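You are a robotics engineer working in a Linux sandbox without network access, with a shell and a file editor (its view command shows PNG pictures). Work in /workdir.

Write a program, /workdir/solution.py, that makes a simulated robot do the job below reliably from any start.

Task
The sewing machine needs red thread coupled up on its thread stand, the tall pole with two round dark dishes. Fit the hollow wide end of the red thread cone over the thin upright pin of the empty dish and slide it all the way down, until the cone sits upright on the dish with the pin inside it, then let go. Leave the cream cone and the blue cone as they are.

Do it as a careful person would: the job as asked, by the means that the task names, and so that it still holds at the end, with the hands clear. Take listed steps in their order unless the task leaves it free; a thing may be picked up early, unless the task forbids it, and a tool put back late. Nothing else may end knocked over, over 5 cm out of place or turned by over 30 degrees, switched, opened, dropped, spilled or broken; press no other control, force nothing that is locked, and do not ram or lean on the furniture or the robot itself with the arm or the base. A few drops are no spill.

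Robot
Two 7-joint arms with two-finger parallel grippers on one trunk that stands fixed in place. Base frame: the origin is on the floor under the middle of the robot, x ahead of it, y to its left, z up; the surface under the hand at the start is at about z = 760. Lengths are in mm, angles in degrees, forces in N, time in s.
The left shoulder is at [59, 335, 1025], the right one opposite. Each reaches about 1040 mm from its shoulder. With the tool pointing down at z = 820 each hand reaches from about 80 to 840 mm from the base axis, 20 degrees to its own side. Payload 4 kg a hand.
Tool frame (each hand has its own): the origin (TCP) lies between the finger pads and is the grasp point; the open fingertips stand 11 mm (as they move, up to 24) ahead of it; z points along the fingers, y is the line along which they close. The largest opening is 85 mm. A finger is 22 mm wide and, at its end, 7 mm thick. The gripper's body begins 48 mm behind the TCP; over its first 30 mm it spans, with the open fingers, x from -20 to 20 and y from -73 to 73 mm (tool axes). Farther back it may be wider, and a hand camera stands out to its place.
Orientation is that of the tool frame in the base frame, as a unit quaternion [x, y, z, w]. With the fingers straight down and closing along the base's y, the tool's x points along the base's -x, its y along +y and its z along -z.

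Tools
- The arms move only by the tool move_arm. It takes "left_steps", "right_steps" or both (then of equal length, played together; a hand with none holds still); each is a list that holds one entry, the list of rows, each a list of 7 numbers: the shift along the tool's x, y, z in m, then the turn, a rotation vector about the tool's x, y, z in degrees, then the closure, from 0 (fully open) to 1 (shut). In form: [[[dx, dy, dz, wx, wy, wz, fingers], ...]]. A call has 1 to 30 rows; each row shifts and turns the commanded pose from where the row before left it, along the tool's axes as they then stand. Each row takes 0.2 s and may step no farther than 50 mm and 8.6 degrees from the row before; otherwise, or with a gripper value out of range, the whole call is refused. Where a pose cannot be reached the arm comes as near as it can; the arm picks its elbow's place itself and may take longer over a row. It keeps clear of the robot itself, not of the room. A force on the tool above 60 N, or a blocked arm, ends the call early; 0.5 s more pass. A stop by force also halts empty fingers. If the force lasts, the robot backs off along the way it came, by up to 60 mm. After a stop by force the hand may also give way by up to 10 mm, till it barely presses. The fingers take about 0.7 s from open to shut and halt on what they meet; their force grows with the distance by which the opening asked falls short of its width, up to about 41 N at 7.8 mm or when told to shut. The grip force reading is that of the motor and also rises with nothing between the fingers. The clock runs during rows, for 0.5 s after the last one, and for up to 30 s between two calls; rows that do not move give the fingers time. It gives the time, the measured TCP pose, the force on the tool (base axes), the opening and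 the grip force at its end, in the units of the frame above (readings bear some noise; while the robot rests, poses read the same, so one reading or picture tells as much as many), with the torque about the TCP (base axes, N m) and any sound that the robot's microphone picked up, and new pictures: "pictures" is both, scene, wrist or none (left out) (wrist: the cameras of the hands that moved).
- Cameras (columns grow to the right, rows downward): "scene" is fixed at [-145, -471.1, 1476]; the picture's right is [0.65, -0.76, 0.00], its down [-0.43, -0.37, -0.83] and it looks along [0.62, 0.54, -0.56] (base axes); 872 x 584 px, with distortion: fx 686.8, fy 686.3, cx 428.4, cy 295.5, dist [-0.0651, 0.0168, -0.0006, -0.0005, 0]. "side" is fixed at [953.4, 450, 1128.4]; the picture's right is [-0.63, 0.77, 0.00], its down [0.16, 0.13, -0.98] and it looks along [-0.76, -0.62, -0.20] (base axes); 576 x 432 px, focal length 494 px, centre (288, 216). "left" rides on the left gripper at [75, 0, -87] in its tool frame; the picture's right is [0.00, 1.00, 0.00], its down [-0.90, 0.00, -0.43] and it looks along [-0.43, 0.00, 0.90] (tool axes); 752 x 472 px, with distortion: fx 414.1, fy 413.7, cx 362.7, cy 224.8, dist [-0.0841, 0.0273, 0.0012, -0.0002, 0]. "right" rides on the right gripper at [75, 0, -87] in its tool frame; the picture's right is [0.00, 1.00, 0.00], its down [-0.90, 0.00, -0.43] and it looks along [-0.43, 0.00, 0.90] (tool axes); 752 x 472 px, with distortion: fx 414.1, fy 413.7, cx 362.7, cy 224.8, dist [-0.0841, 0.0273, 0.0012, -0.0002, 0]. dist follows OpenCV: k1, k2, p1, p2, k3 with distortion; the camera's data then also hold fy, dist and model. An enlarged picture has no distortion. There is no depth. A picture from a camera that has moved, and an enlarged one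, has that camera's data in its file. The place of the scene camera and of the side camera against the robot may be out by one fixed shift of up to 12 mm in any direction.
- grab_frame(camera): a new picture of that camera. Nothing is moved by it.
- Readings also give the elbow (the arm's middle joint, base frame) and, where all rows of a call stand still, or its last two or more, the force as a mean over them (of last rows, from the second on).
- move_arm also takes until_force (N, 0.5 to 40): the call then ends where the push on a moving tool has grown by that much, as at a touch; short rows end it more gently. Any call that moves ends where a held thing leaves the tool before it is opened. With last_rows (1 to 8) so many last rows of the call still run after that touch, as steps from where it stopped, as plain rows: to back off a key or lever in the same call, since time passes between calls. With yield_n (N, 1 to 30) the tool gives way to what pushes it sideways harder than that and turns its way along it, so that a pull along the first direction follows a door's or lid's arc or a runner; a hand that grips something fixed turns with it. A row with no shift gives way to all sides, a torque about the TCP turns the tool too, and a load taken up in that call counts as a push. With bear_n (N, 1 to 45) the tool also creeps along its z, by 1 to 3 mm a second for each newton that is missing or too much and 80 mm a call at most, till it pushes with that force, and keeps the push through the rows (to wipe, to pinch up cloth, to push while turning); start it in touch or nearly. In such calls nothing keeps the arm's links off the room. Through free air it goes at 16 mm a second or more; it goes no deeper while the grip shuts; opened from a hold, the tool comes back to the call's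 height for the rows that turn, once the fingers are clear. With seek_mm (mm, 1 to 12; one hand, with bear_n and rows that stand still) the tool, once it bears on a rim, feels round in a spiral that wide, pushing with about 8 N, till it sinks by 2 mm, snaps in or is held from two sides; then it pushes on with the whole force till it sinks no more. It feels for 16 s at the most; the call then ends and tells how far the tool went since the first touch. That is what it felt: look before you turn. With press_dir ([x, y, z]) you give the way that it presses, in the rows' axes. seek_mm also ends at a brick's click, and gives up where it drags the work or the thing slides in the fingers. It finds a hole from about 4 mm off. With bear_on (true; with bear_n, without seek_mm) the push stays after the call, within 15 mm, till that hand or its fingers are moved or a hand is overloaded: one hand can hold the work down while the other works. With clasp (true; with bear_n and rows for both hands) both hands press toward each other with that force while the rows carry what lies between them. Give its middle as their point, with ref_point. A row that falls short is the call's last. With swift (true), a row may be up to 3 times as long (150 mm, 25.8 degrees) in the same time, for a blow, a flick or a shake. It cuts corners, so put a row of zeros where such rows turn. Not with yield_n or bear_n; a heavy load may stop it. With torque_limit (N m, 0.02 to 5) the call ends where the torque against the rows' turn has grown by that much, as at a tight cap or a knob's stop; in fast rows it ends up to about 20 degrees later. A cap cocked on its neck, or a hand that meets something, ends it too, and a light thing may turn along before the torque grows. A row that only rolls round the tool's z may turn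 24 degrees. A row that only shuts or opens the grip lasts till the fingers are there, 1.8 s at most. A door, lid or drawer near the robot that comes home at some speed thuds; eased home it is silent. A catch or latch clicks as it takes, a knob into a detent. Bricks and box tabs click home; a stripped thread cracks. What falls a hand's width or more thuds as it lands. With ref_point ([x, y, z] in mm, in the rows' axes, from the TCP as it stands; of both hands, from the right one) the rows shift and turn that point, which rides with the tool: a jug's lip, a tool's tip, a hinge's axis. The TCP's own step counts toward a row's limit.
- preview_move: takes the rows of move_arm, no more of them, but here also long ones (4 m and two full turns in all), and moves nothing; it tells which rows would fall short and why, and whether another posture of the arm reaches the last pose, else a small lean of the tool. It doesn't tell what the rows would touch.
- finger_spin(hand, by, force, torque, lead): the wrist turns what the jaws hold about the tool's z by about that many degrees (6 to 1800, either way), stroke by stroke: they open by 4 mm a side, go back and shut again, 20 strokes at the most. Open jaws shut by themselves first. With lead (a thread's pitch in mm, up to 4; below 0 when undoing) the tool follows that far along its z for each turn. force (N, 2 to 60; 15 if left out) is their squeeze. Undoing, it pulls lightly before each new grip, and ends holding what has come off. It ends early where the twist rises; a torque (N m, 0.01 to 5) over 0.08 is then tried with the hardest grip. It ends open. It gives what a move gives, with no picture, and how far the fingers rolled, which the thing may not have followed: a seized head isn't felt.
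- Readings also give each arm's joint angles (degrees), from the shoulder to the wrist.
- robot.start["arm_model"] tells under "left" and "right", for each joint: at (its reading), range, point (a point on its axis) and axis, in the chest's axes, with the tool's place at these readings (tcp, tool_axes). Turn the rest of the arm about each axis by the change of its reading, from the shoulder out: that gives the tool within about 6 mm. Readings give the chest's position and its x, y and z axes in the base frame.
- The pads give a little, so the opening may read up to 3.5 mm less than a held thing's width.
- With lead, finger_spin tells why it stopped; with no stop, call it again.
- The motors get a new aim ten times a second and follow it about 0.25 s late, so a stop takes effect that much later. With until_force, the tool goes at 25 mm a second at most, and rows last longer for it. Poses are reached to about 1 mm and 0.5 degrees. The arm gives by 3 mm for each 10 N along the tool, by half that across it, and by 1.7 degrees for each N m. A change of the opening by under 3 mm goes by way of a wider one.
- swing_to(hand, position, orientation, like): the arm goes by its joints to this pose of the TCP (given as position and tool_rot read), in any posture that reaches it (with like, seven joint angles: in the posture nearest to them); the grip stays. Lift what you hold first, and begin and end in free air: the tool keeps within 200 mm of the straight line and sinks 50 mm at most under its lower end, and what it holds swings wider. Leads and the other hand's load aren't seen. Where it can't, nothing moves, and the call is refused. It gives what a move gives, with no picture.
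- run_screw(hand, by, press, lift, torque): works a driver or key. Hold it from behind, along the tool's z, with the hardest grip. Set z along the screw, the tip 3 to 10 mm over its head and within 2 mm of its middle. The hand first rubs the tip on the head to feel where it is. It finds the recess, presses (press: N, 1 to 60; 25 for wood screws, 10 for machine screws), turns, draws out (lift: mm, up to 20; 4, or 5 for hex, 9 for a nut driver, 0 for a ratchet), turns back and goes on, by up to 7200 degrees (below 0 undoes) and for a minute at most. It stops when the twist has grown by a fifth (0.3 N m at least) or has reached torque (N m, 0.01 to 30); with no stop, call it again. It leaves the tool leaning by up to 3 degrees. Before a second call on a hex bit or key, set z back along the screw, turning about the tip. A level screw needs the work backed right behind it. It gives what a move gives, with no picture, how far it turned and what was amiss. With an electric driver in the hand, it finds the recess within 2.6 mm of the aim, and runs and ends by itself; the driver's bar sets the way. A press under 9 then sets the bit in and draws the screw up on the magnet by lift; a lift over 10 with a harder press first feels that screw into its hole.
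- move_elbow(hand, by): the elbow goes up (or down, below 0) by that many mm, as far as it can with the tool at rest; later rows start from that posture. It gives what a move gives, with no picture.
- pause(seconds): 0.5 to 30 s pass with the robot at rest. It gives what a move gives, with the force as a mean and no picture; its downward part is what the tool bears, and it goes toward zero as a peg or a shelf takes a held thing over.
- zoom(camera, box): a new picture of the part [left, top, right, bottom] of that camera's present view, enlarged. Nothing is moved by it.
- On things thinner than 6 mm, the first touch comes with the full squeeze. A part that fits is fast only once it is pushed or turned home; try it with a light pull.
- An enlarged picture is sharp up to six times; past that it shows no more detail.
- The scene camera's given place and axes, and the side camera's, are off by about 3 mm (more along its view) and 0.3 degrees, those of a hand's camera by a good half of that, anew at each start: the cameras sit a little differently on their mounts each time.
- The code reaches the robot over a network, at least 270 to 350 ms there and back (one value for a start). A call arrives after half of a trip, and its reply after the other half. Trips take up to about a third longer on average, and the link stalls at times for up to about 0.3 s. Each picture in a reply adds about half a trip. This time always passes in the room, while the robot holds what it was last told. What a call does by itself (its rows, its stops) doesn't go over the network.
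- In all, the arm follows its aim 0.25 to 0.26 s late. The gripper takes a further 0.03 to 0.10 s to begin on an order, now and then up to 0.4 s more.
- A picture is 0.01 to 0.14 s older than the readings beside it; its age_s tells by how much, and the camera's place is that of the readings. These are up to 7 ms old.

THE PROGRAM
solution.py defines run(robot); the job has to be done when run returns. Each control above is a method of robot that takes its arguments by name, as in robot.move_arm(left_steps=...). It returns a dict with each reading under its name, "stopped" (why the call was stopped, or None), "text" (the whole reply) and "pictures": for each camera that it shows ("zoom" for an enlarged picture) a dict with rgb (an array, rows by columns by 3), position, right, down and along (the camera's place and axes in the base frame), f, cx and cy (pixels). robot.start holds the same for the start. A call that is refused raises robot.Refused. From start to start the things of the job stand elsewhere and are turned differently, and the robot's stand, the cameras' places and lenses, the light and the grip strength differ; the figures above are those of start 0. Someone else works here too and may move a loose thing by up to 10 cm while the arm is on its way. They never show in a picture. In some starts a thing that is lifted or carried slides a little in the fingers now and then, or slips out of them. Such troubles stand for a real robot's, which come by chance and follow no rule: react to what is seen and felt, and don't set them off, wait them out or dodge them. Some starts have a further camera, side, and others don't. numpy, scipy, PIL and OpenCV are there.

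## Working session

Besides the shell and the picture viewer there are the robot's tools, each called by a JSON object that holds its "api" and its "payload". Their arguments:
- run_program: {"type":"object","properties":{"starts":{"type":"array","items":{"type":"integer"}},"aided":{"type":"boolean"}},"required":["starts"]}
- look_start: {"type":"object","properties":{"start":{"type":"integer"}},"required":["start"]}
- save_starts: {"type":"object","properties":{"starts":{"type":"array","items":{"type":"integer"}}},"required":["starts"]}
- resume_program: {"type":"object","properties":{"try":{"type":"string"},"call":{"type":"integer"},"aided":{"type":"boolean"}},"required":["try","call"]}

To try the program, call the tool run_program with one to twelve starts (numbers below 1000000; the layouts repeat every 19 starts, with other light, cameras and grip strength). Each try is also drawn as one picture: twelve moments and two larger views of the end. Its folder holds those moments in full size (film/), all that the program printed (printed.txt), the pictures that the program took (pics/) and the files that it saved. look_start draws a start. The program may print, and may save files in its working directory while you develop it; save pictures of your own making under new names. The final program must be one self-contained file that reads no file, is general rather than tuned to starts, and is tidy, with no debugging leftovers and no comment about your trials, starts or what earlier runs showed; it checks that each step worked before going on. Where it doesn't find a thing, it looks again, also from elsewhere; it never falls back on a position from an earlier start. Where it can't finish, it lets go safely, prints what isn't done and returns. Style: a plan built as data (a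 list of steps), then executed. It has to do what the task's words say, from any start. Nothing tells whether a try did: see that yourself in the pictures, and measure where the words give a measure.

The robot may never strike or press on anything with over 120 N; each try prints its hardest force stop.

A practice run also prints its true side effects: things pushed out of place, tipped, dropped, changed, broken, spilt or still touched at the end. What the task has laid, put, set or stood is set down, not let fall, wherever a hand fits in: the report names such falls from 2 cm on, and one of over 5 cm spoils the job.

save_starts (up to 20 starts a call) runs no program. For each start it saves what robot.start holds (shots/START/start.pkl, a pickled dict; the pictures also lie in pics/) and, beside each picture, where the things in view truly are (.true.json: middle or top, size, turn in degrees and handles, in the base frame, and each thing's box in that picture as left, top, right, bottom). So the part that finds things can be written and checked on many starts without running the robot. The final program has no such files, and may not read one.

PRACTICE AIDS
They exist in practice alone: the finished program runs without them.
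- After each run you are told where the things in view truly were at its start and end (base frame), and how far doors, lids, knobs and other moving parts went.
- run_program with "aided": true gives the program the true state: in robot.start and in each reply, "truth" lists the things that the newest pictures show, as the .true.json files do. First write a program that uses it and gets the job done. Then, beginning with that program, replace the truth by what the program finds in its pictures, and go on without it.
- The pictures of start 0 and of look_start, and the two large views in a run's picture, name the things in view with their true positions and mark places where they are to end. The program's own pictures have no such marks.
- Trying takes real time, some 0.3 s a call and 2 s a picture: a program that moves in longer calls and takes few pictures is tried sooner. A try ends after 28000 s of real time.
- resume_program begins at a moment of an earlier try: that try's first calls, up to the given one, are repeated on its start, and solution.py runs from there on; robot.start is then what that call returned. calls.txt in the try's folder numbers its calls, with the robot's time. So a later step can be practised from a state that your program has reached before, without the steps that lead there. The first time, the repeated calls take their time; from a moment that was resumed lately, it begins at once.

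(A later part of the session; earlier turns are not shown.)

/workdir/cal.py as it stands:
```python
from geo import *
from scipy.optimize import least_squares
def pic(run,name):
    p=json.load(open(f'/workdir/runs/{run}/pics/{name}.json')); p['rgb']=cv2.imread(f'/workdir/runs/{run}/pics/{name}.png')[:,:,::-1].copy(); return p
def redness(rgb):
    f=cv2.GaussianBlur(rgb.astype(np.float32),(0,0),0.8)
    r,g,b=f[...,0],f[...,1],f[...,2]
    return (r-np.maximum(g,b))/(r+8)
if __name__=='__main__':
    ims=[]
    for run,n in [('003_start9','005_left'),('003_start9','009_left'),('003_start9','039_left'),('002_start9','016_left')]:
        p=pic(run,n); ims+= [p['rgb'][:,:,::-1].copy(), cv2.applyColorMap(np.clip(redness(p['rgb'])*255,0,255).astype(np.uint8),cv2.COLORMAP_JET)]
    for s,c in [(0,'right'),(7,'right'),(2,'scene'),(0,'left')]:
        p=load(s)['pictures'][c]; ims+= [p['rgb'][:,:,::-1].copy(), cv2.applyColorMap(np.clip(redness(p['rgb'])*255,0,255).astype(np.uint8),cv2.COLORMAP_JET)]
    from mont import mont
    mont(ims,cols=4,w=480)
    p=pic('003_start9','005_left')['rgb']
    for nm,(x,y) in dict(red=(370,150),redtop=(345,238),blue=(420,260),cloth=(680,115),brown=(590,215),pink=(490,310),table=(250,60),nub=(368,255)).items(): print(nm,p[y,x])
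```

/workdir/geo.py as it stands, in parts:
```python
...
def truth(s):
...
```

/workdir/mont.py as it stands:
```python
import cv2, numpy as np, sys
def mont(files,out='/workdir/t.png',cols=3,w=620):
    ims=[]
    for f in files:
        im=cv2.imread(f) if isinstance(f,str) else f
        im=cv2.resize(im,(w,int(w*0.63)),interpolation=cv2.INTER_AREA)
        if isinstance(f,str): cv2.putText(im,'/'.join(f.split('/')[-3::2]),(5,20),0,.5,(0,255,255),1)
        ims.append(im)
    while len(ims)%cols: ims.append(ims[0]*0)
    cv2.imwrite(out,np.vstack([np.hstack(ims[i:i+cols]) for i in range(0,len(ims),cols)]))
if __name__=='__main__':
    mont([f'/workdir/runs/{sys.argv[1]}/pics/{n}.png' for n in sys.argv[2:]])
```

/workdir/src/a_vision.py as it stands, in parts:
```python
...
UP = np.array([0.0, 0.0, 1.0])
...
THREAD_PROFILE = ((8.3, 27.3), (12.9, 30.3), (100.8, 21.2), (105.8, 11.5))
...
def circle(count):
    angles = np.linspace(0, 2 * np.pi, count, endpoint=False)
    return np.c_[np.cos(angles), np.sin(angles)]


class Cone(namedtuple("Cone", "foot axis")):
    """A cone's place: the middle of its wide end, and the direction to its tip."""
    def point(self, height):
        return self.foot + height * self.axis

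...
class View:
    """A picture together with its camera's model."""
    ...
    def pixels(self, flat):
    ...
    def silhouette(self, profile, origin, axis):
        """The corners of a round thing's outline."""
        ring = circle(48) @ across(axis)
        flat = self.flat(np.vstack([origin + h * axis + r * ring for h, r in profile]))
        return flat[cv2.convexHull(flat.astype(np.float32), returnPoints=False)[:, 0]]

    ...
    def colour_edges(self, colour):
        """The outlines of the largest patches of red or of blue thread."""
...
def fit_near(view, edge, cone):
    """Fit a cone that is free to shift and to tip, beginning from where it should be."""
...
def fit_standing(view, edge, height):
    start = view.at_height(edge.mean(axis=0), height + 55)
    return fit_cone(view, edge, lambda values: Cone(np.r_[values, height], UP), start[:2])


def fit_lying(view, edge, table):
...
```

View /workdir/t.png

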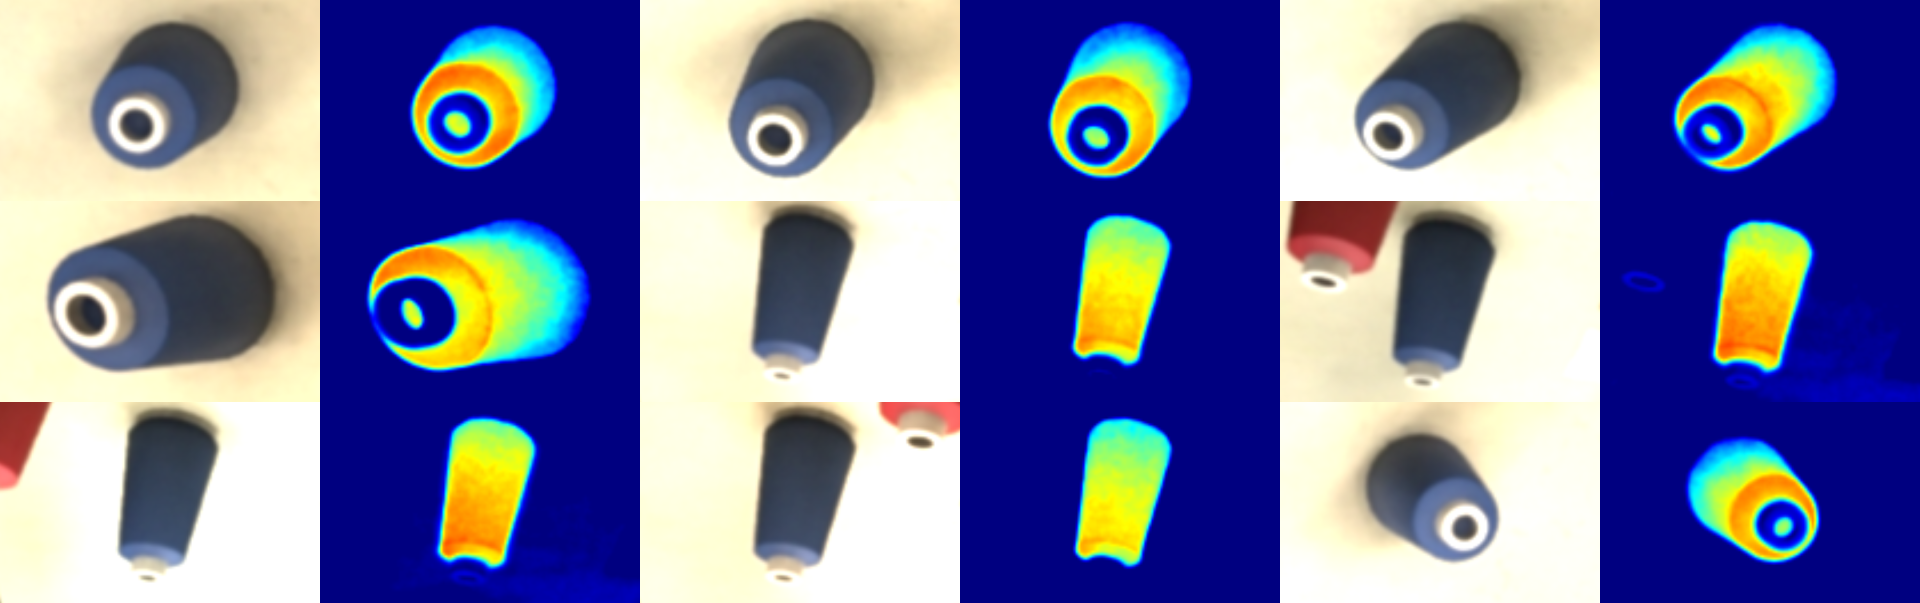

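```bash
cd /workdir && sed -i 's/mask, core = (blue > green) \& (strength > 0.1), strength > 0.2/mask, core = strength > 0.05, strength > 0.2/' src/a_vision.py && cat > logs.py <<'EOF'
import re,glob,os,ast,json,numpy as np
from scipy.spatial.transform import Rotation as Rot
from geo import truth
from cal import pic
def items(run):
    """(tag, picture name, picture, true centre, tilt, tcp, R, width)"""
    s=int(run.split('start')[1]); red,dish=truth(s)
    blks=open(f'/workdir/runs/{run}/log.txt').read().split('--- ')[1:]
    names=sorted(os.path.basename(f)[:-5] for f in glob.glob(f'/workdir/runs/{run}/pics/*.json') if not f.endswith('true.json') and '/000_' not in f)
    out=[];k=0;P=R=w=None
    for b in blks:
        tag=b.split()[0]
        m=re.search(r'left_position: (.*)',b)
        if m:
            P=np.array(ast.literal_eval(m[1])); R=Rot.from_quat(ast.literal_eval(re.search(r'left_tool_rot: (.*)',b)[1])).as_matrix(); w=float(re.search(r'left_gripper_width: (.*)',b)[1])
        if tag in('park','swing','via','open','pause'): continue
        c=None;tilt=None
        for l in b.split('\n'):
            if 'TRUE' in l:
                t=ast.literal_eval(l.split('TRUE')[1].strip()); cc=np.array(t['centre'])
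                if np.linalg.norm(cc-dish-[0,-120,58])>3 and np.linalg.norm(cc-dish-[-185,-410,-6])>3: c=cc;tilt=t['tilt']
        if k>=len(names): break
        out.append((tag,names[k],pic(run,names[k]),c,tilt,P,R,w)); k+=1
    return dish,out
EOF
cat > t_hand.py <<'EOF'
import sys,time,os; sys.path.insert(0,'src')
from a_vision import *
from logs import items
np.set_printoptions(precision=1,suppress=True,linewidth=200)
for run in sorted(os.listdir('runs')):
    if run[:3] not in('005','006'): continue
    dish,its=items(run); print(run)
    for tag,name,p,c,tilt,P,R,w in its:
        v=View(p); E=v.colour_edges('red'); t=time.time()
        if c is None or not E: print('  ',tag,name,'none',c,len(E)); continue
        if tag in('at','shut','lift','near','up','over','down') and w>15:
            h=78 if run[:3]=='005' else 60
            sc,k=fit_near(v,E[0],Cone(P-h*UP,UP))
            print('  ',tag,name,f'{sc:.2f}',k.point(58)-c,'tilt %.1f/%d'%(k.tilt,tilt),k.axis*57.3,'foot-tcp',k.foot-P,w,round(time.time()-t,2))
        elif tag in ('away','right') or name.startswith('004') or tag=='pre' and run.endswith('0'):
            f=[max((fit_standing(v,e,760) for e in E),key=lambda f:f[0]),max((fit_standing(v,e,824) for e in E),key=lambda f:f[0]),max((fit_lying(v,e,760) for e in E),key=lambda f:f[0])]
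            print('  ',tag,name,'tilt',tilt,c-dish,*[f'{sc:.2f} {k.point(58)-c}' for sc,k in f],round(time.time()-t,2))
            if name.startswith('004'): print('      blue',[(round(s,2),k.foot-dish-[-185,-410,-64]) for s,k in (fit_standing(v,e,760) for e in v.colour_edges('blue')) if s>.2])
EOF
python t_hand.py
```

```text
005_start0
   left 004_left tilt 0 [-297. -249.   -6.] 0.82 [-1.4  6.2  0. ] 0.19 [26.6 88.7 64. ] 0.32 [-11.9 -22.8 -32.5] 1.16
      blue [(np.float64(0.59), array([-1.8,  4.5,  0. ]))]
   pre 007_left tilt 0 [-297. -249.   -6.] 0.80 [-0.5  4.4  0. ] 0.09 [16.7 61.3 64. ] 0.29 [ -8.7 -23.8 -32.5] 0.55
   pre 009_left tilt 0 [-255. -217.   -6.] 0.60 [-1.3  2.8  0. ] 0.04 [-14.8  36.1  64. ] 0.15 [  7.8 -26.9 -32.5] 0.86
   pre 010_left tilt 0 [-255. -217.   -6.] 0.82 [-1.   4.1  0. ] 0.07 [-10.5  64.7  64. ] 0.27 [  3.4 -24.9 -32.5] 0.46
   pre 011_left tilt 0 [-255. -217.   -6.] 0.83 [-2.6  3.2  0. ] 0.05 [13.5 65.  64. ] 0.25 [-10.4 -25.1 -32.5] 0.47
   at 012_left 0.83 [-1.7  2.9 -0.9] tilt 0.3/0 [-0.1  0.3 57.3] foot-tcp [ -1.9   2.8 -79.5] 85.1 0.05
   shut 014_left 0.59 [-1.   4.7 -0.9] tilt 5.0/0 [-0.   5.  57.1] foot-tcp [ -0.6  -0.1 -80.2] 48.3 0.09
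   lift 015_left 0.62 [-1.5  5.1 -0.6] tilt 3.9/0 [ 0.   3.9 57.2] foot-tcp [ -0.3   0.9 -80.1] 48.3 0.11
   near 016_left 0.67 [-2.1  2.9 -1.3] tilt 2.6/2 [ 0.2  2.6 57.2] foot-tcp [  3.9 -15.4 -97.9] 43.8 0.12
   up 018_left 0.59 [-3.1  3.  -0.8] tilt 0.8/2 [ 0.4  0.8 57.3] foot-tcp [  3.3 -14.9 -97.9] 43.1 0.11
   over 019_left 0.60 [-2.1  2.6 -0.4] tilt 7.1/8 [ 6.7  2.3 56.9] foot-tcp [ -6.1 -17.9 -98.2] 42.7 0.1
   down 020_left 0.59 [-1.7  1.5 -0.2] tilt 8.7/8 [ 8.7 -0.3 56.6] foot-tcp [ -8.  -16.3 -98.1] 42.7 0.12
   away 023_left tilt 96 [-108.  -68.  -40.] 0.10 [ -604.  -1699.4    34. ] 0.09 [ -493.9 -1381.3    98. ] 0.26 [ -559.1 -1600.6     1.5] 0.61
005_start1
   left 004_left tilt 0 [-128. -185.   -6.] 0.84 [0.2 2.  0. ] 0.17 [-2.7 74.6 64. ] 0.38 [  1.1 -21.6 -32.5] 0.54
      blue [(np.float64(0.57), array([ 1.2, -2. ,  0. ]))]
   at 012_left 0.96 [0.9 1.  0.5] tilt 0.5/0 [-0.  -0.5 57.3] foot-tcp [  1.8   2.1 -78.1] 85.3 0.05
   shut 014_left 0.68 [-0.2  3.1  0.2] tilt 4.2/0 [-0.7  4.1 57.1] foot-tcp [  1.2  -1.  -78.6] 47.6 0.1
   lift 015_left 0.68 [0.1 3.4 0.5] tilt 4.0/0 [-0.5  4.  57.2] foot-tcp [  0.9  -0.6 -78.5] 47.6 0.08
   near 016_left 0.78 [0.4 1.4 0.5] tilt 4.4/4 [ 4.4  0.2 57.1] foot-tcp [  2.8 -20.2 -95.3] 43.2 0.07
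   right 020_right tilt 0 [-116.  -20.   -6.] 0.79 [-1.5  1.3  0. ] 0.21 [-22.  -51.8  64. ] 0.49 [  9.2  29.5 -32.5] 0.45
005_start10
   left 004_left tilt 0 [-243. -256.   -6.] 0.83 [0.1 5.2 0. ] 0.19 [17.8 89.2 64. ] 0.34 [ -7.2 -25.3 -32.5] 1.19
      blue [(np.float64(0.78), array([0.3, 0.8, 0. ]))]
   pre 007_left tilt 0 [-243. -256.   -6.] 0.82 [1.9 3.3 0. ] 0.10 [ 0.7 61.1 64. ] 0.29 [ -6.3 -24.8 -32.5] 0.61
   pre 009_left tilt 0 [-243. -256.   -6.] 0.83 [1.2 3.6 0. ] 0.06 [19.5 61.3 64. ] 0.27 [ -8.1 -24.2 -32.5] 0.56
   pre 010_left tilt 0 [-243. -256.   -6.] 0.84 [1.3 3.6 0. ] 0.06 [19.7 62.  64. ] 0.27 [  3.3 -25.7 -32.5] 0.57
   pre 011_left tilt 0 [-243. -256.   -6.] 0.76 [1.1 3.3 0. ] 0.05 [21.8 63.1 64. ] 0.25 [ -9.1 -24.3 -32.5] 0.48
   at 012_left 0.90 [1.3 4.7 0.5] tilt 0.7/0 [-0.2  0.7 57.3] foot-tcp [ -1.    3.5 -79. ] 85.2 0.05
   shut 014_left 0.55 [1.6 5.2 0.7] tilt 2.2/0 [ 0.4  2.1 57.3] foot-tcp [  1.4   2.4 -79.2] 49.4 0.1
   lift 015_left 0.54 [1.2 8.3 0.1] tilt 9.2/0 [ 0.8  9.2 56.6] foot-tcp [  0.9  -1.7 -79.1] 49.4 0.1
   near 016_left 0.64 [-0.8  3.9  0.8] tilt 0.7/1 [ 0.1  0.7 57.3] foot-tcp [ -0.4   2.8 -79.6] 49.4 0.09
   up 018_left 0.59 [-1.9  4.6  0.7] tilt 0.6/0 [-0.3  0.6 57.3] foot-tcp [ -0.3   3.1 -79.2] 49.4 0.09
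   over 019_left 0.57 [-2.9  7.5 -0.1] tilt 7.8/0 [-3.5  7.  56.8] foot-tcp [  1.3  -0.3 -79.1] 49.4 0.08
   down 020_left 0.58 [-2.8  7.3  0.3] tilt 6.5/0 [-3.   5.8 56.9] foot-tcp [  1.4   0.4 -79.4] 49.4 0.11
   away 023_left tilt 0 [ 1. -1. 58.] 0.12 [ 36.  -45.3 -64. ] 0.79 [-1.3  4.3  0. ] 0.11 [ 42.4 -66.1 -96.5] 0.85
005_start2
   left 004_left tilt 0 [-195. -265.   -6.] 0.85 [-1.8  4.5  0. ] 0.19 [ 7.3 91.  64. ] 0.36 [ -6.4 -26.5 -32.5] 1.39
      blue [(np.float64(0.33), array([-3.3,  8.1,  0. ]))]
   at 012_left 0.54 [-0.   8.6  1.6] tilt 6.8/0 [ 1.   6.7 56.9] foot-tcp [  0.    2.6 -76.5] 85.0 0.09
   shut 014_left 0.62 [-0.3  5.5  1.4] tilt 1.0/0 [-0.2  0.9 57.3] foot-tcp [ -1.    5.  -77.5] 47.6 0.08
   lift 015_left 0.61 [-0.4  5.3  1.5] tilt 1.4/0 [-0.4  1.3 57.3] foot-tcp [ -0.8   4.8 -77.6] 47.6 0.08
   near 016_left 0.60 [-2.5  5.1  0.4] tilt 2.5/0 [-1.7  1.8 57.2] foot-tcp [ -1.3   3.7 -77.9] 47.6 0.13
   up 018_left 0.60 [-2.8  5.5  0.1] tilt 4.7/0 [-2.8  3.8 57.1] foot-tcp [ -0.8   2.3 -78.4] 47.6 0.11
   over 019_left 0.62 [-2.   3.9  1.8] tilt 0.4/0 [ 0.1 -0.4 57.3] foot-tcp [ -2.7   4.9 -77.8] 47.6 0.06
   down 020_left 0.57 [-3.   5.5  0.4] tilt 4.8/0 [-2.8  3.9 57.1] foot-tcp [ -0.8   2.  -78.2] 47.6 0.11
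   away 023_left tilt 0 [ 0.  2. 58.] 0.13 [ 34.6 -47.1 -64. ] 0.77 [-2.   3.7  0. ] 0.11 [ 40.  -68.2 -96.5] 0.62
005_start3
   left 004_left tilt 0 [-240. -280.   -6.] 0.84 [-2.4 -1.2  0. ] 0.19 [15.2 88.7 64. ] 0.35 [ -9.6 -32.  -32.5] 0.53
      blue [(np.float64(0.84), array([-2.2, -4.8,  0. ]))]
   at 012_left 0.90 [-1.   1.8  1.3] tilt 0.1/0 [-0.  -0.1 57.3] foot-tcp [ -2.6   0.9 -77.2] 85.3 0.08
   shut 014_left 0.66 [-1.3  1.9  1. ] tilt 0.2/0 [-0.1  0.1 57.3] foot-tcp [ -1.    0.6 -77.7] 50.7 0.08
   lift 015_left 0.61 [-1.9  2.1  1.3] tilt 0.2/1 [ 0.1  0.2 57.3] foot-tcp [ -1.7   1.  -78. ] 50.7 0.09
   near 016_left 0.75 [-2.3 -1.8  0.9] tilt 4.0/3 [ 3.  -2.5 57.2] foot-tcp [  4.5 -20.1 -95.6] 42.7 0.16
   up 018_left 0.71 [-2.2 -0.8  0.9] tilt 4.0/2 [ 2.7 -3.  57.2] foot-tcp [  5.1 -19.4 -96.2] 42.2 0.16
   over 019_left 0.71 [-2.6  1.2  1.7] tilt 12.0/12 [11.9  0.1 56. ] foot-tcp [-10.2 -21.2 -96.3] 42.2 0.06
   down 020_left 0.68 [-2.8  1.6  1.3] tilt 12.3/12 [12.2  0.7 56. ] foot-tcp [-10.9 -21.9 -96.4] 42.2 0.1
   away 023_left tilt 96 [-95. -75. -40.] 0.01 [ 7.8 55.4 34. ] 0.02 [ 19.2 -11.5  98. ] 0.31 [-2.5  0.5  1.5] 0.5
005_start4
   left 004_left tilt 0 [-279. -194.   -6.] 0.81 [1.1 1.8 0. ] 0.18 [25.1 74.7 64. ] 0.35 [ -9.  -26.7 -32.5] 1.19
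      blue [(np.float64(0.8), array([ 0.7, -2.5,  0. ]))]
   at 012_left 0.86 [1.  1.9 0.2] tilt 0.3/0 [-0.2  0.2 57.3] foot-tcp [  0.3   1.  -76.7] 85.0 0.05
   shut 014_left 0.46 [ 0.6  5.1 -0.6] tilt 8.1/0 [-0.2  8.1 56.7] foot-tcp [  0.9  -3.7 -77.4] 50.8 0.12
   lift 015_left 0.50 [1.7 4.3 0.3] tilt 5.3/0 [ 0.9  5.2 57.1] foot-tcp [  0.2  -1.4 -77.2] 50.8 0.11
   near 016_left 0.67 [0.4 1.9 0.2] tilt 1.5/0 [-0.4  1.4 57.3] foot-tcp [  4.5  -7.7 -97.1] 43.6 0.09
   up 018_left 0.67 [-0.3  2.6 -0.1] tilt 1.2/0 [-0.8  0.9 57.3] foot-tcp [  4.8  -6.3 -97.2] 43.6 0.11
   over 019_left 0.85 [ 0.5  2.4 -0.1] tilt 14.9/15 [14.5 -2.8 55.4] foot-tcp [-17.8  -2.1 -98.4] 44.5 0.08
   down 020_left 0.83 [-0.2  1.8  0.5] tilt 15.9/16 [15.3 -3.6 55.1] foot-tcp [-19.2  -0.8 -97.6] 45.2 0.07
   away 023_left tilt 96 [-110.  -36.  -40.] 0.13 [ -620.3 -1779.3    34. ] 0.09 [ -503.5 -1445.8    98. ] 0.27 [ -574.  -1690.      1.5] 0.62
005_start5
   left 004_left tilt 0 [-245. -170.   -6.] 0.80 [3.2 0.9 0. ] 0.17 [20.9 69.6 64. ] 0.37 [ -2.7 -21.4 -32.5] 0.51
      blue [(np.float64(0.76), array([ 3.4, -1. ,  0. ]))]
   at 012_left 0.79 [-0.  -1.2 -3.6] tilt 0.2/0 [-0.1  0.2 57.3] foot-tcp [ -1.   -1.6 -81. ] 85.2 0.06
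   shut 014_left 0.58 [-0.3  0.4 -3.4] tilt 4.6/0 [-0.5  4.6 57.1] foot-tcp [  0.2  -4.2 -80.7] 47.8 0.11
   lift 015_left 0.56 [ 0.   0.3 -3.5] tilt 4.4/1 [-0.4  4.3 57.1] foot-tcp [ -0.2  -3.5 -80.7] 47.8 0.08
   near 016_left 0.61 [ 0.4 -0.8 -4.9] tilt 2.5/0 [-0.9  2.4 57.2] foot-tcp [  0.9  -3.7 -82. ] 47.8 0.09
   up 018_left 0.63 [ 0.8 -1.2 -3.9] tilt 1.3/0 [-0.7  1.1 57.3] foot-tcp [  0.9  -2.5 -81.4] 47.8 0.1
   over 019_left 0.68 [ 0.4 -2.  -3.7] tilt 1.1/0 [-0.6  0.9 57.3] foot-tcp [  0.9  -2.5 -81.2] 47.8 0.07
   down 020_left 0.60 [ 0.4 -1.9 -3.6] tilt 0.9/0 [-0.3  0.8 57.3] foot-tcp [  0.4  -2.2 -81.4] 47.8 0.07
   away 023_left tilt 0 [ 0. -2. 58.] 0.12 [ 14.6 -59.7 -64. ] 0.80 [-0.4  0.4  0. ] 0.11 [ 26.1 -79.6 -96.5] 0.55
005_start6
   left 004_left tilt 0 [-245. -297.   -6.] 0.83 [-1.7  2.   0. ] 0.19 [16.6 94.4 64. ] 0.36 [ -9.2 -29.2 -32.5] 1.37
      blue [(np.float64(0.77), array([-2.1, -1.9,  0. ]))]
   at 012_left 0.89 [-2.2  0.4 -0.9] tilt 0.1/0 [-0.1 -0.1 57.3] foot-tcp [ -0.3   0.3 -78.8] 85.2 0.05
   shut 014_left 0.58 [-1.9  3.1 -0.8] tilt 5.4/0 [ 0.6  5.4 57. ] foot-tcp [ -3.   -3.2 -79.4] 50.2 0.13
   lift 015_left 0.55 [-1.9  2.5 -0.5] tilt 3.9/0 [ 0.8  3.8 57.2] foot-tcp [ -3.1  -2.1 -79.3] 50.2 0.12
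   near 016_left 0.63 [-2.3 -0.2 -0.9] tilt 1.5/1 [-0.5  1.5 57.3] foot-tcp [ -2.3  -2.3 -80.2] 50.2 0.12
   up 018_left 0.60 [-3.7  0.9 -1.2] tilt 4.0/0 [-2.3  3.3 57.2] foot-tcp [ -1.   -2.9 -79.4] 50.2 0.14
   over 019_left 0.63 [-2.9  1.3 -0.8] tilt 4.2/0 [-2.1  3.7 57.1] foot-tcp [ -1.4  -3.1 -79.4] 50.2 0.13
   down 020_left 0.66 [-2.3  0.4 -0.6] tilt 1.5/0 [-0.7  1.4 57.3] foot-tcp [ -2.2  -1.9 -79.5] 50.2 0.08
   away 023_left tilt 0 [-1. -4. 58.] 0.09 [ 12.2 -60.8 -64. ] 0.83 [-2.8  0.2  0. ] 0.10 [ 25.  -80.3 -96.5] 0.87
005_start7
   left 004_left tilt 0 [-283. -324.   -6.] 0.81 [1.1 4.5 0. ] 0.20 [ 25.8 100.9  64. ] 0.33 [ -8.  -26.6 -32.5] 0.58
      blue [(np.float64(0.72), array([0.7, 4.5, 0. ]))]
   at 012_left 0.89 [-0.4 -3.3 -4.6] tilt 0.1/0 [ 0.1  0.1 57.3] foot-tcp [  1.   -3.5 -81.7] 85.5 0.05
   shut 014_left 0.63 [ 0.6 -1.7 -4.6] tilt 3.9/0 [ 1.   3.8 57.2] foot-tcp [ -0.6  -5.9 -82.4] 50.9 0.08
   lift 015_left 0.64 [-0.1 -2.  -4.5] tilt 3.7/0 [ 0.8  3.6 57.2] foot-tcp [ -0.8  -5.4 -82.4] 50.9 0.07
   near 016_left 0.58 [ 1.6 -2.2 -5.1] tilt 2.0/0 [-1.4  1.4 57.3] foot-tcp [  2.9  -4.3 -83.3] 50.9 0.12
   up 018_left 0.61 [ 0.5 -1.2 -4.8] tilt 5.4/1 [-3.5  4.1 57. ] foot-tcp [  4.2  -5.4 -83.1] 50.9 0.09
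   over 019_left 0.69 [-0.3 -0.4 -5.3] tilt 5.7/0 [-3.2  4.7 57. ] foot-tcp [  3.2  -5.8 -82.8] 50.9 0.1
   down 020_left 0.64 [-0.1 -1.4 -4.9] tilt 5.3/0 [-3.   4.3 57.1] foot-tcp [  3.3  -5.8 -82.8] 50.9 0.13
   away 023_left tilt 0 [-1. -1. 58.] 0.12 [ 34.  -50.4 -64. ] 0.69 [-0.9  0.6  0. ] 0.11 [ 42.  -72.5 -96.5] 0.56
005_start8
   left 004_left tilt 0 [-134. -194.   -6.] 0.82 [-2.6  6.7  0. ] 0.18 [-4.  80.1 64. ] 0.37 [ -2.3 -17.2 -32.5] 1.26
      blue [(np.float64(0.32), array([-1.1,  1.9,  0. ]))]
   at 012_left 0.87 [-1.4  3.6 -2.6] tilt 0.6/0 [-0.1 -0.6 57.3] foot-tcp [ -2.5   5.8 -81.2] 85.1 0.05
   shut 014_left 0.55 [-1.3  6.2 -2.7] tilt 4.8/0 [-0.3  4.8 57.1] foot-tcp [ -2.    2.4 -81.4] 48.0 0.08
   lift 015_left 0.62 [-1.3  6.  -2.7] tilt 5.2/0 [-0.5  5.1 57.1] foot-tcp [ -1.9   1.8 -81. ] 48.0 0.09
   near 016_left 0.68 [-3.7  4.4 -3.1] tilt 4.3/0 [-1.9  3.8 57.1] foot-tcp [ -2.4   1.7 -81.8] 48.0 0.09
   up 018_left 0.67 [-3.3  5.  -2.5] tilt 3.8/0 [-1.8  3.4 57.2] foot-tcp [ -2.7   2.1 -81.7] 48.0 0.09
   over 019_left 0.79 [-3.9  5.4 -2.9] tilt 5.4/1 [-2.5  4.7 57. ] foot-tcp [ -1.9   0.6 -81.4] 48.0 0.09
   down 020_left 0.66 [-3.3  5.  -2.4] tilt 3.6/0 [-1.6  3.2 57.2] foot-tcp [ -3.1   2.4 -81.1] 48.0 0.09
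   away 023_left tilt 0 [-2.  0. 58.] 0.11 [ 30.4 -44.1 -64. ] 0.81 [-3.5  5.1  0. ] 0.11 [ 37.  -65.9 -96.5] 0.64
006_start0
   pre 004_left tilt 0 [-297. -249.   -6.] 0.84 [-0.8  3.9  0. ] 0.06 [23.2 85.5 64. ] 0.26 [  1.2 -26.6 -32.5] 0.58
      blue [(np.float64(0.77), array([-0.8, -0.1,  0. ]))]
   pre 005_left tilt 0 [-293. -294.   -6.] 0.84 [-3.5 37.9  0. ] 0.05 [ 23.2 129.1  64. ] 0.24 [ -1.    6.8 -32.5] 0.57
   pre 006_left tilt 0 [-289. -334.   -6.] 0.88 [-1.5  2.7  0. ] 0.06 [ -2.4 110.8  64. ] 0.23 [  1.  -29.8 -32.5] 0.49
   pre 008_left tilt 0 [-289. -334.   -6.] 0.85 [-0.1  4.   0. ] 0.05 [ 1.7 92.6 64. ] 0.25 [-11.9 -24.1 -32.5] 0.47
   pre 009_left tilt 0 [-289. -334.   -6.] 0.94 [-0.9  3.9  0. ] 0.00 [ 57.1 171.9  64. ] 0.19 [-13.5 -24.2 -32.5] 0.45
   at 010_left 0.76 [-1.1  2.4 -1.1] tilt 1.0/0 [-0.2 -1.  57.3] foot-tcp [ -0.5   3.3 -61.5] 85.1 0.04
   shut 011_left 0.51 [-1.3  2.6 -0.9] tilt 0.9/0 [-0.2 -0.8 57.3] foot-tcp [ -1.    3.3 -62. ] 51.4 0.06
   right 016_right tilt 0 [-283. -334.   -6.] 0.60 [-0.8 -1.3  0. ] 0.15 [ -8.2 -13.4  64. ] 0.26 [  5.7  23.2 -32.5] 0.46
   scene 018_scene none [ 297. -224.  818.] 0
006_start1
   pre 004_left tilt 0 [-128. -185.   -6.] 0.86 [0.6 1.5 0. ] 0.06 [-3.7 90.2 64. ] 0.26 [ 12.3 -26.6 -32.5] 0.5
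      blue [(np.float64(0.94), array([ 0.6, -4. ,  0. ]))]
   at 010_left 0.70 [0.4 1.8 0.3] tilt 0.2/0 [ 0.  -0.2 57.3] foot-tcp [  0.9   1.4 -59. ] 85.3 0.05
   shut 011_left 0.42 [0.6 4.6 1.6] tilt 4.1/0 [ 0.4  4.1 57.2] foot-tcp [  0.7  -0.8 -58.1] 51.7 0.08
   right 016_right tilt 0 [-136. -180.   -6.] 0.74 [-1.6  0.5  0. ] 0.19 [-19.4 -33.7  64. ] 0.67 [ 13.9  24.9 -32.5] 0.68
006_start11
   pre 004_left tilt 0 [-213. -304.   -6.] 0.86 [0.5 3.5 0. ] 0.06 [18.1 89.9 64. ] 0.24 [ -6.9 -26.2 -32.5] 0.67
      blue [(np.float64(0.24), array([-1. ,  1.3,  0. ]))]
   at 010_left 0.76 [-0.1  2.5 -0.3] tilt 0.7/0 [-0.5 -0.4 57.3] foot-tcp [  1.1   1.8 -60.4] 85.4 0.05
   shut 012_left 0.50 [ 0.3  2.9 -0.2] tilt 0.7/0 [-0.3 -0.6 57.3] foot-tcp [  1.3   2.2 -61. ] 51.7 0.06
   lift 013_left 0.53 [ 0.   3.4 -0.2] tilt 0.7/0 [ 0.4 -0.6 57.3] foot-tcp [  0.5   2.6 -60.8] 51.7 0.07
   near 014_left 0.52 [-1.   2.1 -0.7] tilt 0.6/1 [ 0.6  0.1 57.3] foot-tcp [ -0.7   1.6 -61.3] 51.7 0.06
   near 016_left 0.52 [-1.3  2.7 -0.7] tilt 1.0/0 [ 0.1 -1.  57.3] foot-tcp [ -0.2   2.9 -61.1] 51.7 0.06
   near 017_left 0.51 [-1.2  1.7 -0.9] tilt 1.5/1 [ 0.8 -1.3 57.3] foot-tcp [ -0.9   2.6 -61.1] 51.7 0.06
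   near 018_left 0.59 [-1.   2.4 -0.4] tilt 1.0/1 [ 0.4 -0.9 57.3] foot-tcp [ -0.7   2.4 -61.5] 51.7 0.05
   near 020_left 0.56 [-0.8  2.4 -0.5] tilt 0.7/1 [ 0.5 -0.5 57.3] foot-tcp [ -0.5   2.4 -61.1] 51.7 0.05
   near 021_left 0.54 [-1.1  2.  -0.6] tilt 1.4/1 [ 0.7 -1.2 57.3] foot-tcp [ -1.    2.7 -61.2] 51.7 0.06
   near 022_left 0.50 [-1.4  2.2 -0.4] tilt 1.6/0 [ 0.3 -1.5 57.3] foot-tcp [ -0.5   3.3 -61.2] 51.7 0.06
   near 024_left 0.53 [-1.6  1.4 -0.4] tilt 0.9/1 [ 0.4 -0.9 57.3] foot-tcp [ -0.3   2.1 -61.6] 51.7 0.08
   over 025_left 0.54 [-0.9  2.2 -0.6] tilt 0.7/1 [ 0.4 -0.6 57.3] foot-tcp [ -0.5   2.6 -61.1] 51.7 0.06
   down 027_left 0.54 [-1.5  2.9  0.2] tilt 0.2/1 [ 0.2  0.1 57.3] foot-tcp [ -0.6   2.  -61.1] 51.7 0.06
006_start12
   pre 004_left tilt 0 [-224. -258.   -6.] 0.86 [-0.7  7.6  0. ] 0.07 [  8.1 118.6  64. ] 0.24 [ -5.2 -24.7 -32.5] 0.52
      blue [(np.float64(0.27), array([-1.5, -3.1,  0. ]))]
   at 010_left 0.75 [-0.6  2.5 -0.5] tilt 0.2/0 [-0.1 -0.2 57.3] foot-tcp [ -1.2   2.6 -60.5] 85.2 0.04
   shut 011_left 0.54 [-1.   2.6 -0.6] tilt 0.3/0 [-0.1 -0.2 57.3] foot-tcp [ -0.6   2.2 -61.4] 51.2 0.06
   lift 013_left 0.52 [-0.2  1.9 -0. ] tilt 1.3/0 [-0.  -1.3 57.3] foot-tcp [ -0.8   3.  -60.9] 51.2 0.06
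   near 014_left 0.59 [-1.   1.7 -1.2] tilt 0.8/1 [ 0.6 -0.5 57.3] foot-tcp [ -2.    1.3 -61.6] 51.2 0.04
   near 016_left 0.54 [-0.9  1.8 -0.3] tilt 0.5/0 [ 0.1 -0.5 57.3] foot-tcp [ -1.6   1.7 -61.1] 51.2 0.05
   near 017_left 0.49 [-0.9  1.7 -1. ] tilt 0.9/0 [ 0.3 -0.9 57.3] foot-tcp [ -1.5   2.  -61.4] 51.2 0.06
   near 018_left 0.55 [-1.3  1.5 -0.5] tilt 1.2/0 [ 0.3 -1.2 57.3] foot-tcp [ -1.5   2.1 -61. ] 51.2 0.05
   near 020_left 0.57 [-1.4  1.5 -0.9] tilt 0.4/0 [ 0.3 -0.3 57.3] foot-tcp [ -1.9   1.5 -61.5] 51.2 0.06
   near 021_left 0.55 [-1.8  1.8 -1. ] tilt 0.6/0 [ 0.3 -0.5 57.3] foot-tcp [ -2.    1.5 -61.6] 51.2 0.05
   near 022_left 0.51 [-1.2  2.  -0.7] tilt 0.8/0 [ 0.2 -0.8 57.3] foot-tcp [ -1.9   2.  -60.9] 51.2 0.06
   near 024_left 0.57 [-1.5  1.1 -0.3] tilt 1.0/0 [ 0.4 -0.9 57.3] foot-tcp [ -1.9   1.7 -61.1] 51.2 0.05
   over 025_left 0.59 [-1.5  1.2 -0.9] tilt 1.3/0 [ 0.5 -1.1 57.3] foot-tcp [ -2.    2.1 -61.3] 51.2 0.05
   down 027_left 0.54 [-1.2  2.3 -0.2] tilt 0.6/0 [ 0.5 -0.3 57.3] foot-tcp [ -1.9   1.7 -61.1] 51.2 0.05
006_start13
   pre 004_left tilt 0 [-151. -194.   -6.] 0.86 [-1.2  2.2  0. ] 0.06 [-21.1  86.8  64. ] 0.26 [  6.9 -27.1 -32.5] 0.61
      blue [(np.float64(0.44), array([-1.2,  0.1,  0. ]))]
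   at 010_left 0.64 [-0.9  1.1 -0.8] tilt 0.2/0 [-0.   0.2 57.3] foot-tcp [ -0.7   0.4 -60.3] 85.4 0.05
   shut 011_left 0.43 [-1.   1.5 -0.3] tilt 0.6/0 [ 0.   0.6 57.3] foot-tcp [ -1.3   0.4 -59.9] 51.6 0.12
   lift 012_left 0.60 [-1.2  0.6 -0.8] tilt 1.4/1 [-0.6 -1.2 57.3] foot-tcp [ -0.8   1.  -60.4] 51.6 0.05
   near 014_left 0.61 [-0.7  0.6 -0.4] tilt 1.3/0 [ 0.1 -1.3 57.3] foot-tcp [ -1.4   0.7 -60.6] 51.6 0.04
   near 015_left 0.58 [-0.5  0.5 -0.4] tilt 1.5/0 [ 0.2 -1.4 57.3] foot-tcp [ -1.7   1.2 -60.3] 51.6 0.04
   near 016_left 0.53 [-1.2  0.9 -0.7] tilt 2.1/1 [-0.1 -2.1 57.3] foot-tcp [ -1.4   1.8 -60.2] 51.6 0.05
   near 018_left 0.57 [-1.1  0.4 -1.3] tilt 1.4/0 [ 0.  -1.4 57.3] foot-tcp [ -1.5   1.3 -60.6] 51.6 0.05
   near 019_left 0.60 [-0.5  0.5 -1.1] tilt 1.6/0 [ 0.3 -1.6 57.3] foot-tcp [ -1.8   1.  -60.2] 51.6 0.06
   near 020_left 0.54 [-0.7  0.9 -1. ] tilt 1.0/1 [-0.2 -1.  57.3] foot-tcp [ -1.2   0.8 -60.3] 51.6 0.05
   near 022_left 0.53 [-0.9  0.7 -0.9] tilt 1.6/0 [ 0.2 -1.6 57.3] foot-tcp [ -1.9   1.6 -60.5] 51.6 0.05
   near 023_left 0.60 [-1.3 -0.1 -1.1] tilt 1.6/0 [ 0.2 -1.6 57.3] foot-tcp [ -1.8   1.1 -60.5] 51.6 0.04
   over 024_left 0.58 [-1.5  0.8 -0.6] tilt 1.7/0 [ 0.2 -1.6 57.3] foot-tcp [ -2.    1.3 -60.1] 51.6 0.04
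   down 026_left 0.56 [-1.3  1.2 -0.2] tilt 0.7/0 [-0.3 -0.6 57.3] foot-tcp [ -1.4   0.3 -59.9] 51.6 0.05
006_start14
   pre 004_left tilt 0 [-220. -201.   -6.] 0.86 [0.6 2.8 0. ] 0.07 [ 12.4 110.1  64. ] 0.24 [  6.3 -28.8 -32.5] 0.53
      blue [(np.float64(0.31), array([-1.8, -1.4,  0. ]))]
   at 010_left 0.66 [ 0.7  2.  -0.6] tilt 0.4/0 [-0.1 -0.4 57.3] foot-tcp [ -0.3   2.8 -60.9] 85.0 0.05
   shut 012_left 0.52 [ 1.   1.6 -0.4] tilt 0.0/0 [ 0.  -0.  57.3] foot-tcp [  0.8   1.8 -61.1] 51.2 0.06
   lift 013_left 0.43 [0.5 3.4 0.8] tilt 0.7/1 [ 0.7  0.1 57.3] foot-tcp [  0.3   3.2 -60. ] 51.2 0.11
   near 014_left 0.63 [ 0.6  1.6 -0.7] tilt 1.4/1 [ 0.9 -1.2 57.3] foot-tcp [ -0.4   2.4 -61.2] 51.2 0.04
   near 016_left 0.58 [ 0.3  1.2 -0.3] tilt 1.7/1 [ 1.  -1.4 57.3] foot-tcp [ -0.7   3.  -60.6] 51.2 0.05
   near 017_left 0.48 [-0.2  1.7 -0.8] tilt 2.1/0 [ 0.6 -2.  57.3] foot-tcp [ -0.5   3.6 -60.8] 51.2 0.06
   near 018_left 0.59 [-0.1  1.7 -0.3] tilt 1.6/0 [ 0.8 -1.5 57.3] foot-tcp [ -0.3   3.  -60.9] 51.2 0.05
   near 020_left 0.57 [-0.1  1.3 -0.1] tilt 1.4/1 [ 0.8 -1.1 57.3] foot-tcp [ -0.2   2.8 -60.9] 51.2 0.04
   near 021_left 0.52 [ 0.1  1.9 -0.3] tilt 1.4/0 [ 0.7 -1.2 57.3] foot-tcp [ -0.5   3.  -60.7] 51.2 0.05
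   near 022_left 0.49 [-0.1  1.7 -0.3] tilt 1.7/0 [ 0.8 -1.5 57.3] foot-tcp [ -0.4   3.6 -60.5] 51.2 0.06
   near 024_left 0.59 [ 0.2  2.1 -0.2] tilt 1.3/0 [ 0.5 -1.2 57.3] foot-tcp [ -0.2   2.8 -60.9] 51.2 0.05
   over 025_left 0.61 [-0.3  1.4 -0.3] tilt 2.1/1 [ 1.  -1.8 57.3] foot-tcp [ -0.6   3.4 -60.5] 51.2 0.04
   down 027_left 0.69 [ 0.4  1.6 -0.3] tilt 1.6/0 [ 0.8 -1.4 57.3] foot-tcp [ -0.2   3.1 -60.8] 51.2 0.05
006_start3
   pre 004_left tilt 0 [-240. -280.   -6.] 0.82 [-1.6  1.3  0. ] 0.06 [21.7 83.5 64. ] 0.26 [  0.9 -29.1 -32.5] 0.54
      blue [(np.float64(0.91), array([-1.1, -1.5,  0. ]))]
   at 010_left 0.74 [-1.6  2.8  0.6] tilt 0.4/0 [ 0.  -0.4 57.3] foot-tcp [ -1.    2.  -58.9] 85.3 0.04
   shut 011_left 0.35 [-0.3  4.3  1.7] tilt 2.7/0 [ 1.4  2.3 57.2] foot-tcp [ -1.9   0.  -57.9] 54.2 0.12
   lift 013_left 0.47 [-1.4  2.7  1.3] tilt 1.5/0 [-0.  -1.5 57.3] foot-tcp [ -1.5   2.6 -58.7] 54.2 0.07
   near 014_left 0.55 [-2.6  1.2  0.2] tilt 1.3/0 [ 0.8 -1.  57.3] foot-tcp [ -2.3   0.7 -58.9] 54.2 0.05
   near 016_left 0.53 [-2.3  1.7  0.8] tilt 1.3/0 [ 0.1 -1.3 57.3] foot-tcp [ -1.9   1.  -58.8] 54.2 0.08
   near 017_left 0.49 [-2.1  1.1  0.6] tilt 1.9/0 [ 1.  -1.6 57.3] foot-tcp [ -2.4   1.1 -59.2] 54.2 0.06
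   near 018_left 0.52 [-2.5  1.4  1.1] tilt 1.3/0 [ 0.5 -1.2 57.3] foot-tcp [ -2.2   0.9 -58.7] 54.2 0.06
   near 020_left 0.54 [-2.6  1.1  0.8] tilt 1.4/0 [ 0.6 -1.3 57.3] foot-tcp [ -2.3   1.  -59.1] 54.2 0.05
   right 024_right tilt 0 [-156.  -66.   -6.] 0.76 [-0.4 -6.   0. ] 0.20 [-15.5 -46.6  64. ] 0.62 [ 11.3  20.9 -32.5] 0.48
006_start4
   pre 004_left tilt 0 [-279. -194.   -6.] 0.83 [1.1 1.4 0. ] 0.06 [19. 87. 64.] 0.26 [  5.6 -28.8 -32.5] 0.57
      blue [(np.float64(0.91), array([ 2.2, -5.3,  0. ]))]
   at 010_left 0.76 [ 1.4  2.3 -0.2] tilt 0.2/0 [-0.2 -0.2 57.3] foot-tcp [  0.8   3.  -60.6] 85.0 0.04
   shut 011_left 0.38 [1.  2.4 0.3] tilt 1.3/0 [ 0.3  1.3 57.3] foot-tcp [  0.9   2.4 -60.6] 52.8 0.13
   lift 013_left 0.49 [1.2 2.3 0.8] tilt 1.1/0 [-0.  -1.1 57.3] foot-tcp [  0.8   4.2 -60.5] 52.8 0.07
   near 014_left 0.55 [0.7 2.6 0.3] tilt 2.2/2 [ 2.2 -0.2 57.3] foot-tcp [ -3.2   4.2 -61.8] 51.1 0.05
   near 016_left 0.52 [-0.   2.3 -0. ] tilt 2.1/2 [ 1.8 -1.  57.3] foot-tcp [ -2.7   5.2 -62. ] 51.1 0.05
   near 017_left 0.47 [0.5 2.4 0. ] tilt 2.2/2 [ 2.1 -0.6 57.3] foot-tcp [ -3.5   4.8 -61.7] 51.1 0.06
   near 018_left 0.55 [ 0.7  1.9 -0.7] tilt 1.9/2 [ 1.8 -0.7 57.3] foot-tcp [ -2.6   5.1 -61.8] 51.1 0.05
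   near 020_left 0.53 [ 0.1  2.6 -0.4] tilt 1.8/2 [ 1.7 -0.3 57.3] foot-tcp [ -2.8   4.7 -61.7] 51.1 0.05
   near 021_left 0.52 [ 0.6  2.1 -0. ] tilt 1.8/2 [ 1.7 -0.6 57.3] foot-tcp [ -2.9   4.6 -61.7] 51.1 0.06
   near 023_left 0.49 [-0.   2.9  0. ] tilt 2.4/2 [ 2.3 -0.7 57.2] foot-tcp [ -3.4   5.1 -61.7] 51.1 0.07
   near 024_left 0.55 [ 0.3  1.8 -0.7] tilt 1.9/2 [ 1.8 -0.7 57.3] foot-tcp [ -2.9   4.8 -61.9] 51.1 0.05
   over 025_left 0.55 [-0.4  2.6  0. ] tilt 1.9/2 [ 1.9 -0.4 57.3] foot-tcp [ -3.2   4.5 -61.5] 51.1 0.05
   down 027_left 0.53 [ 0.6  2.6 -0.5] tilt 1.5/1 [ 1.5 -0.3 57.3] foot-tcp [ -2.5   4.5 -61.7] 51.1 0.05
```

```bash
cd /workdir && cat > t_hand2.py <<'EOF'
import sys,time,os; sys.path.insert(0,'src')
from a_vision import *
from logs import items
from mont import mont
ims=[]
for run,tg in [('005_start10','lift'),('005_start4','shut'),('005_start2','at'),('006_start3','shut'),('005_start3','away'),('005_start0','away')]:
    dish,its=items(run)
    tag,name,p,c,tilt,P,R,w=[i for i in its if i[0]==tg][0]
    v=View(p); E=v.colour_edges('red'); im=np.clip(v.rgb[:,:,::-1]*1.8,0,255).astype(np.uint8).copy()
    for e in E:
        for q in v.pixels(e): cv2.circle(im,(int(q[0]),int(q[1])),1,(0,255,255),-1)
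    if tg!='away': cv2.polylines(im,[v.pixels(v.silhouette(THREAD_PROFILE,c-58*UP,UP)).astype(np.int32)],True,(0,255,0))
    ims.append(im)
mont(ims,cols=3,w=640)
EOF
python t_hand2.py
```

```text
(no output)
```

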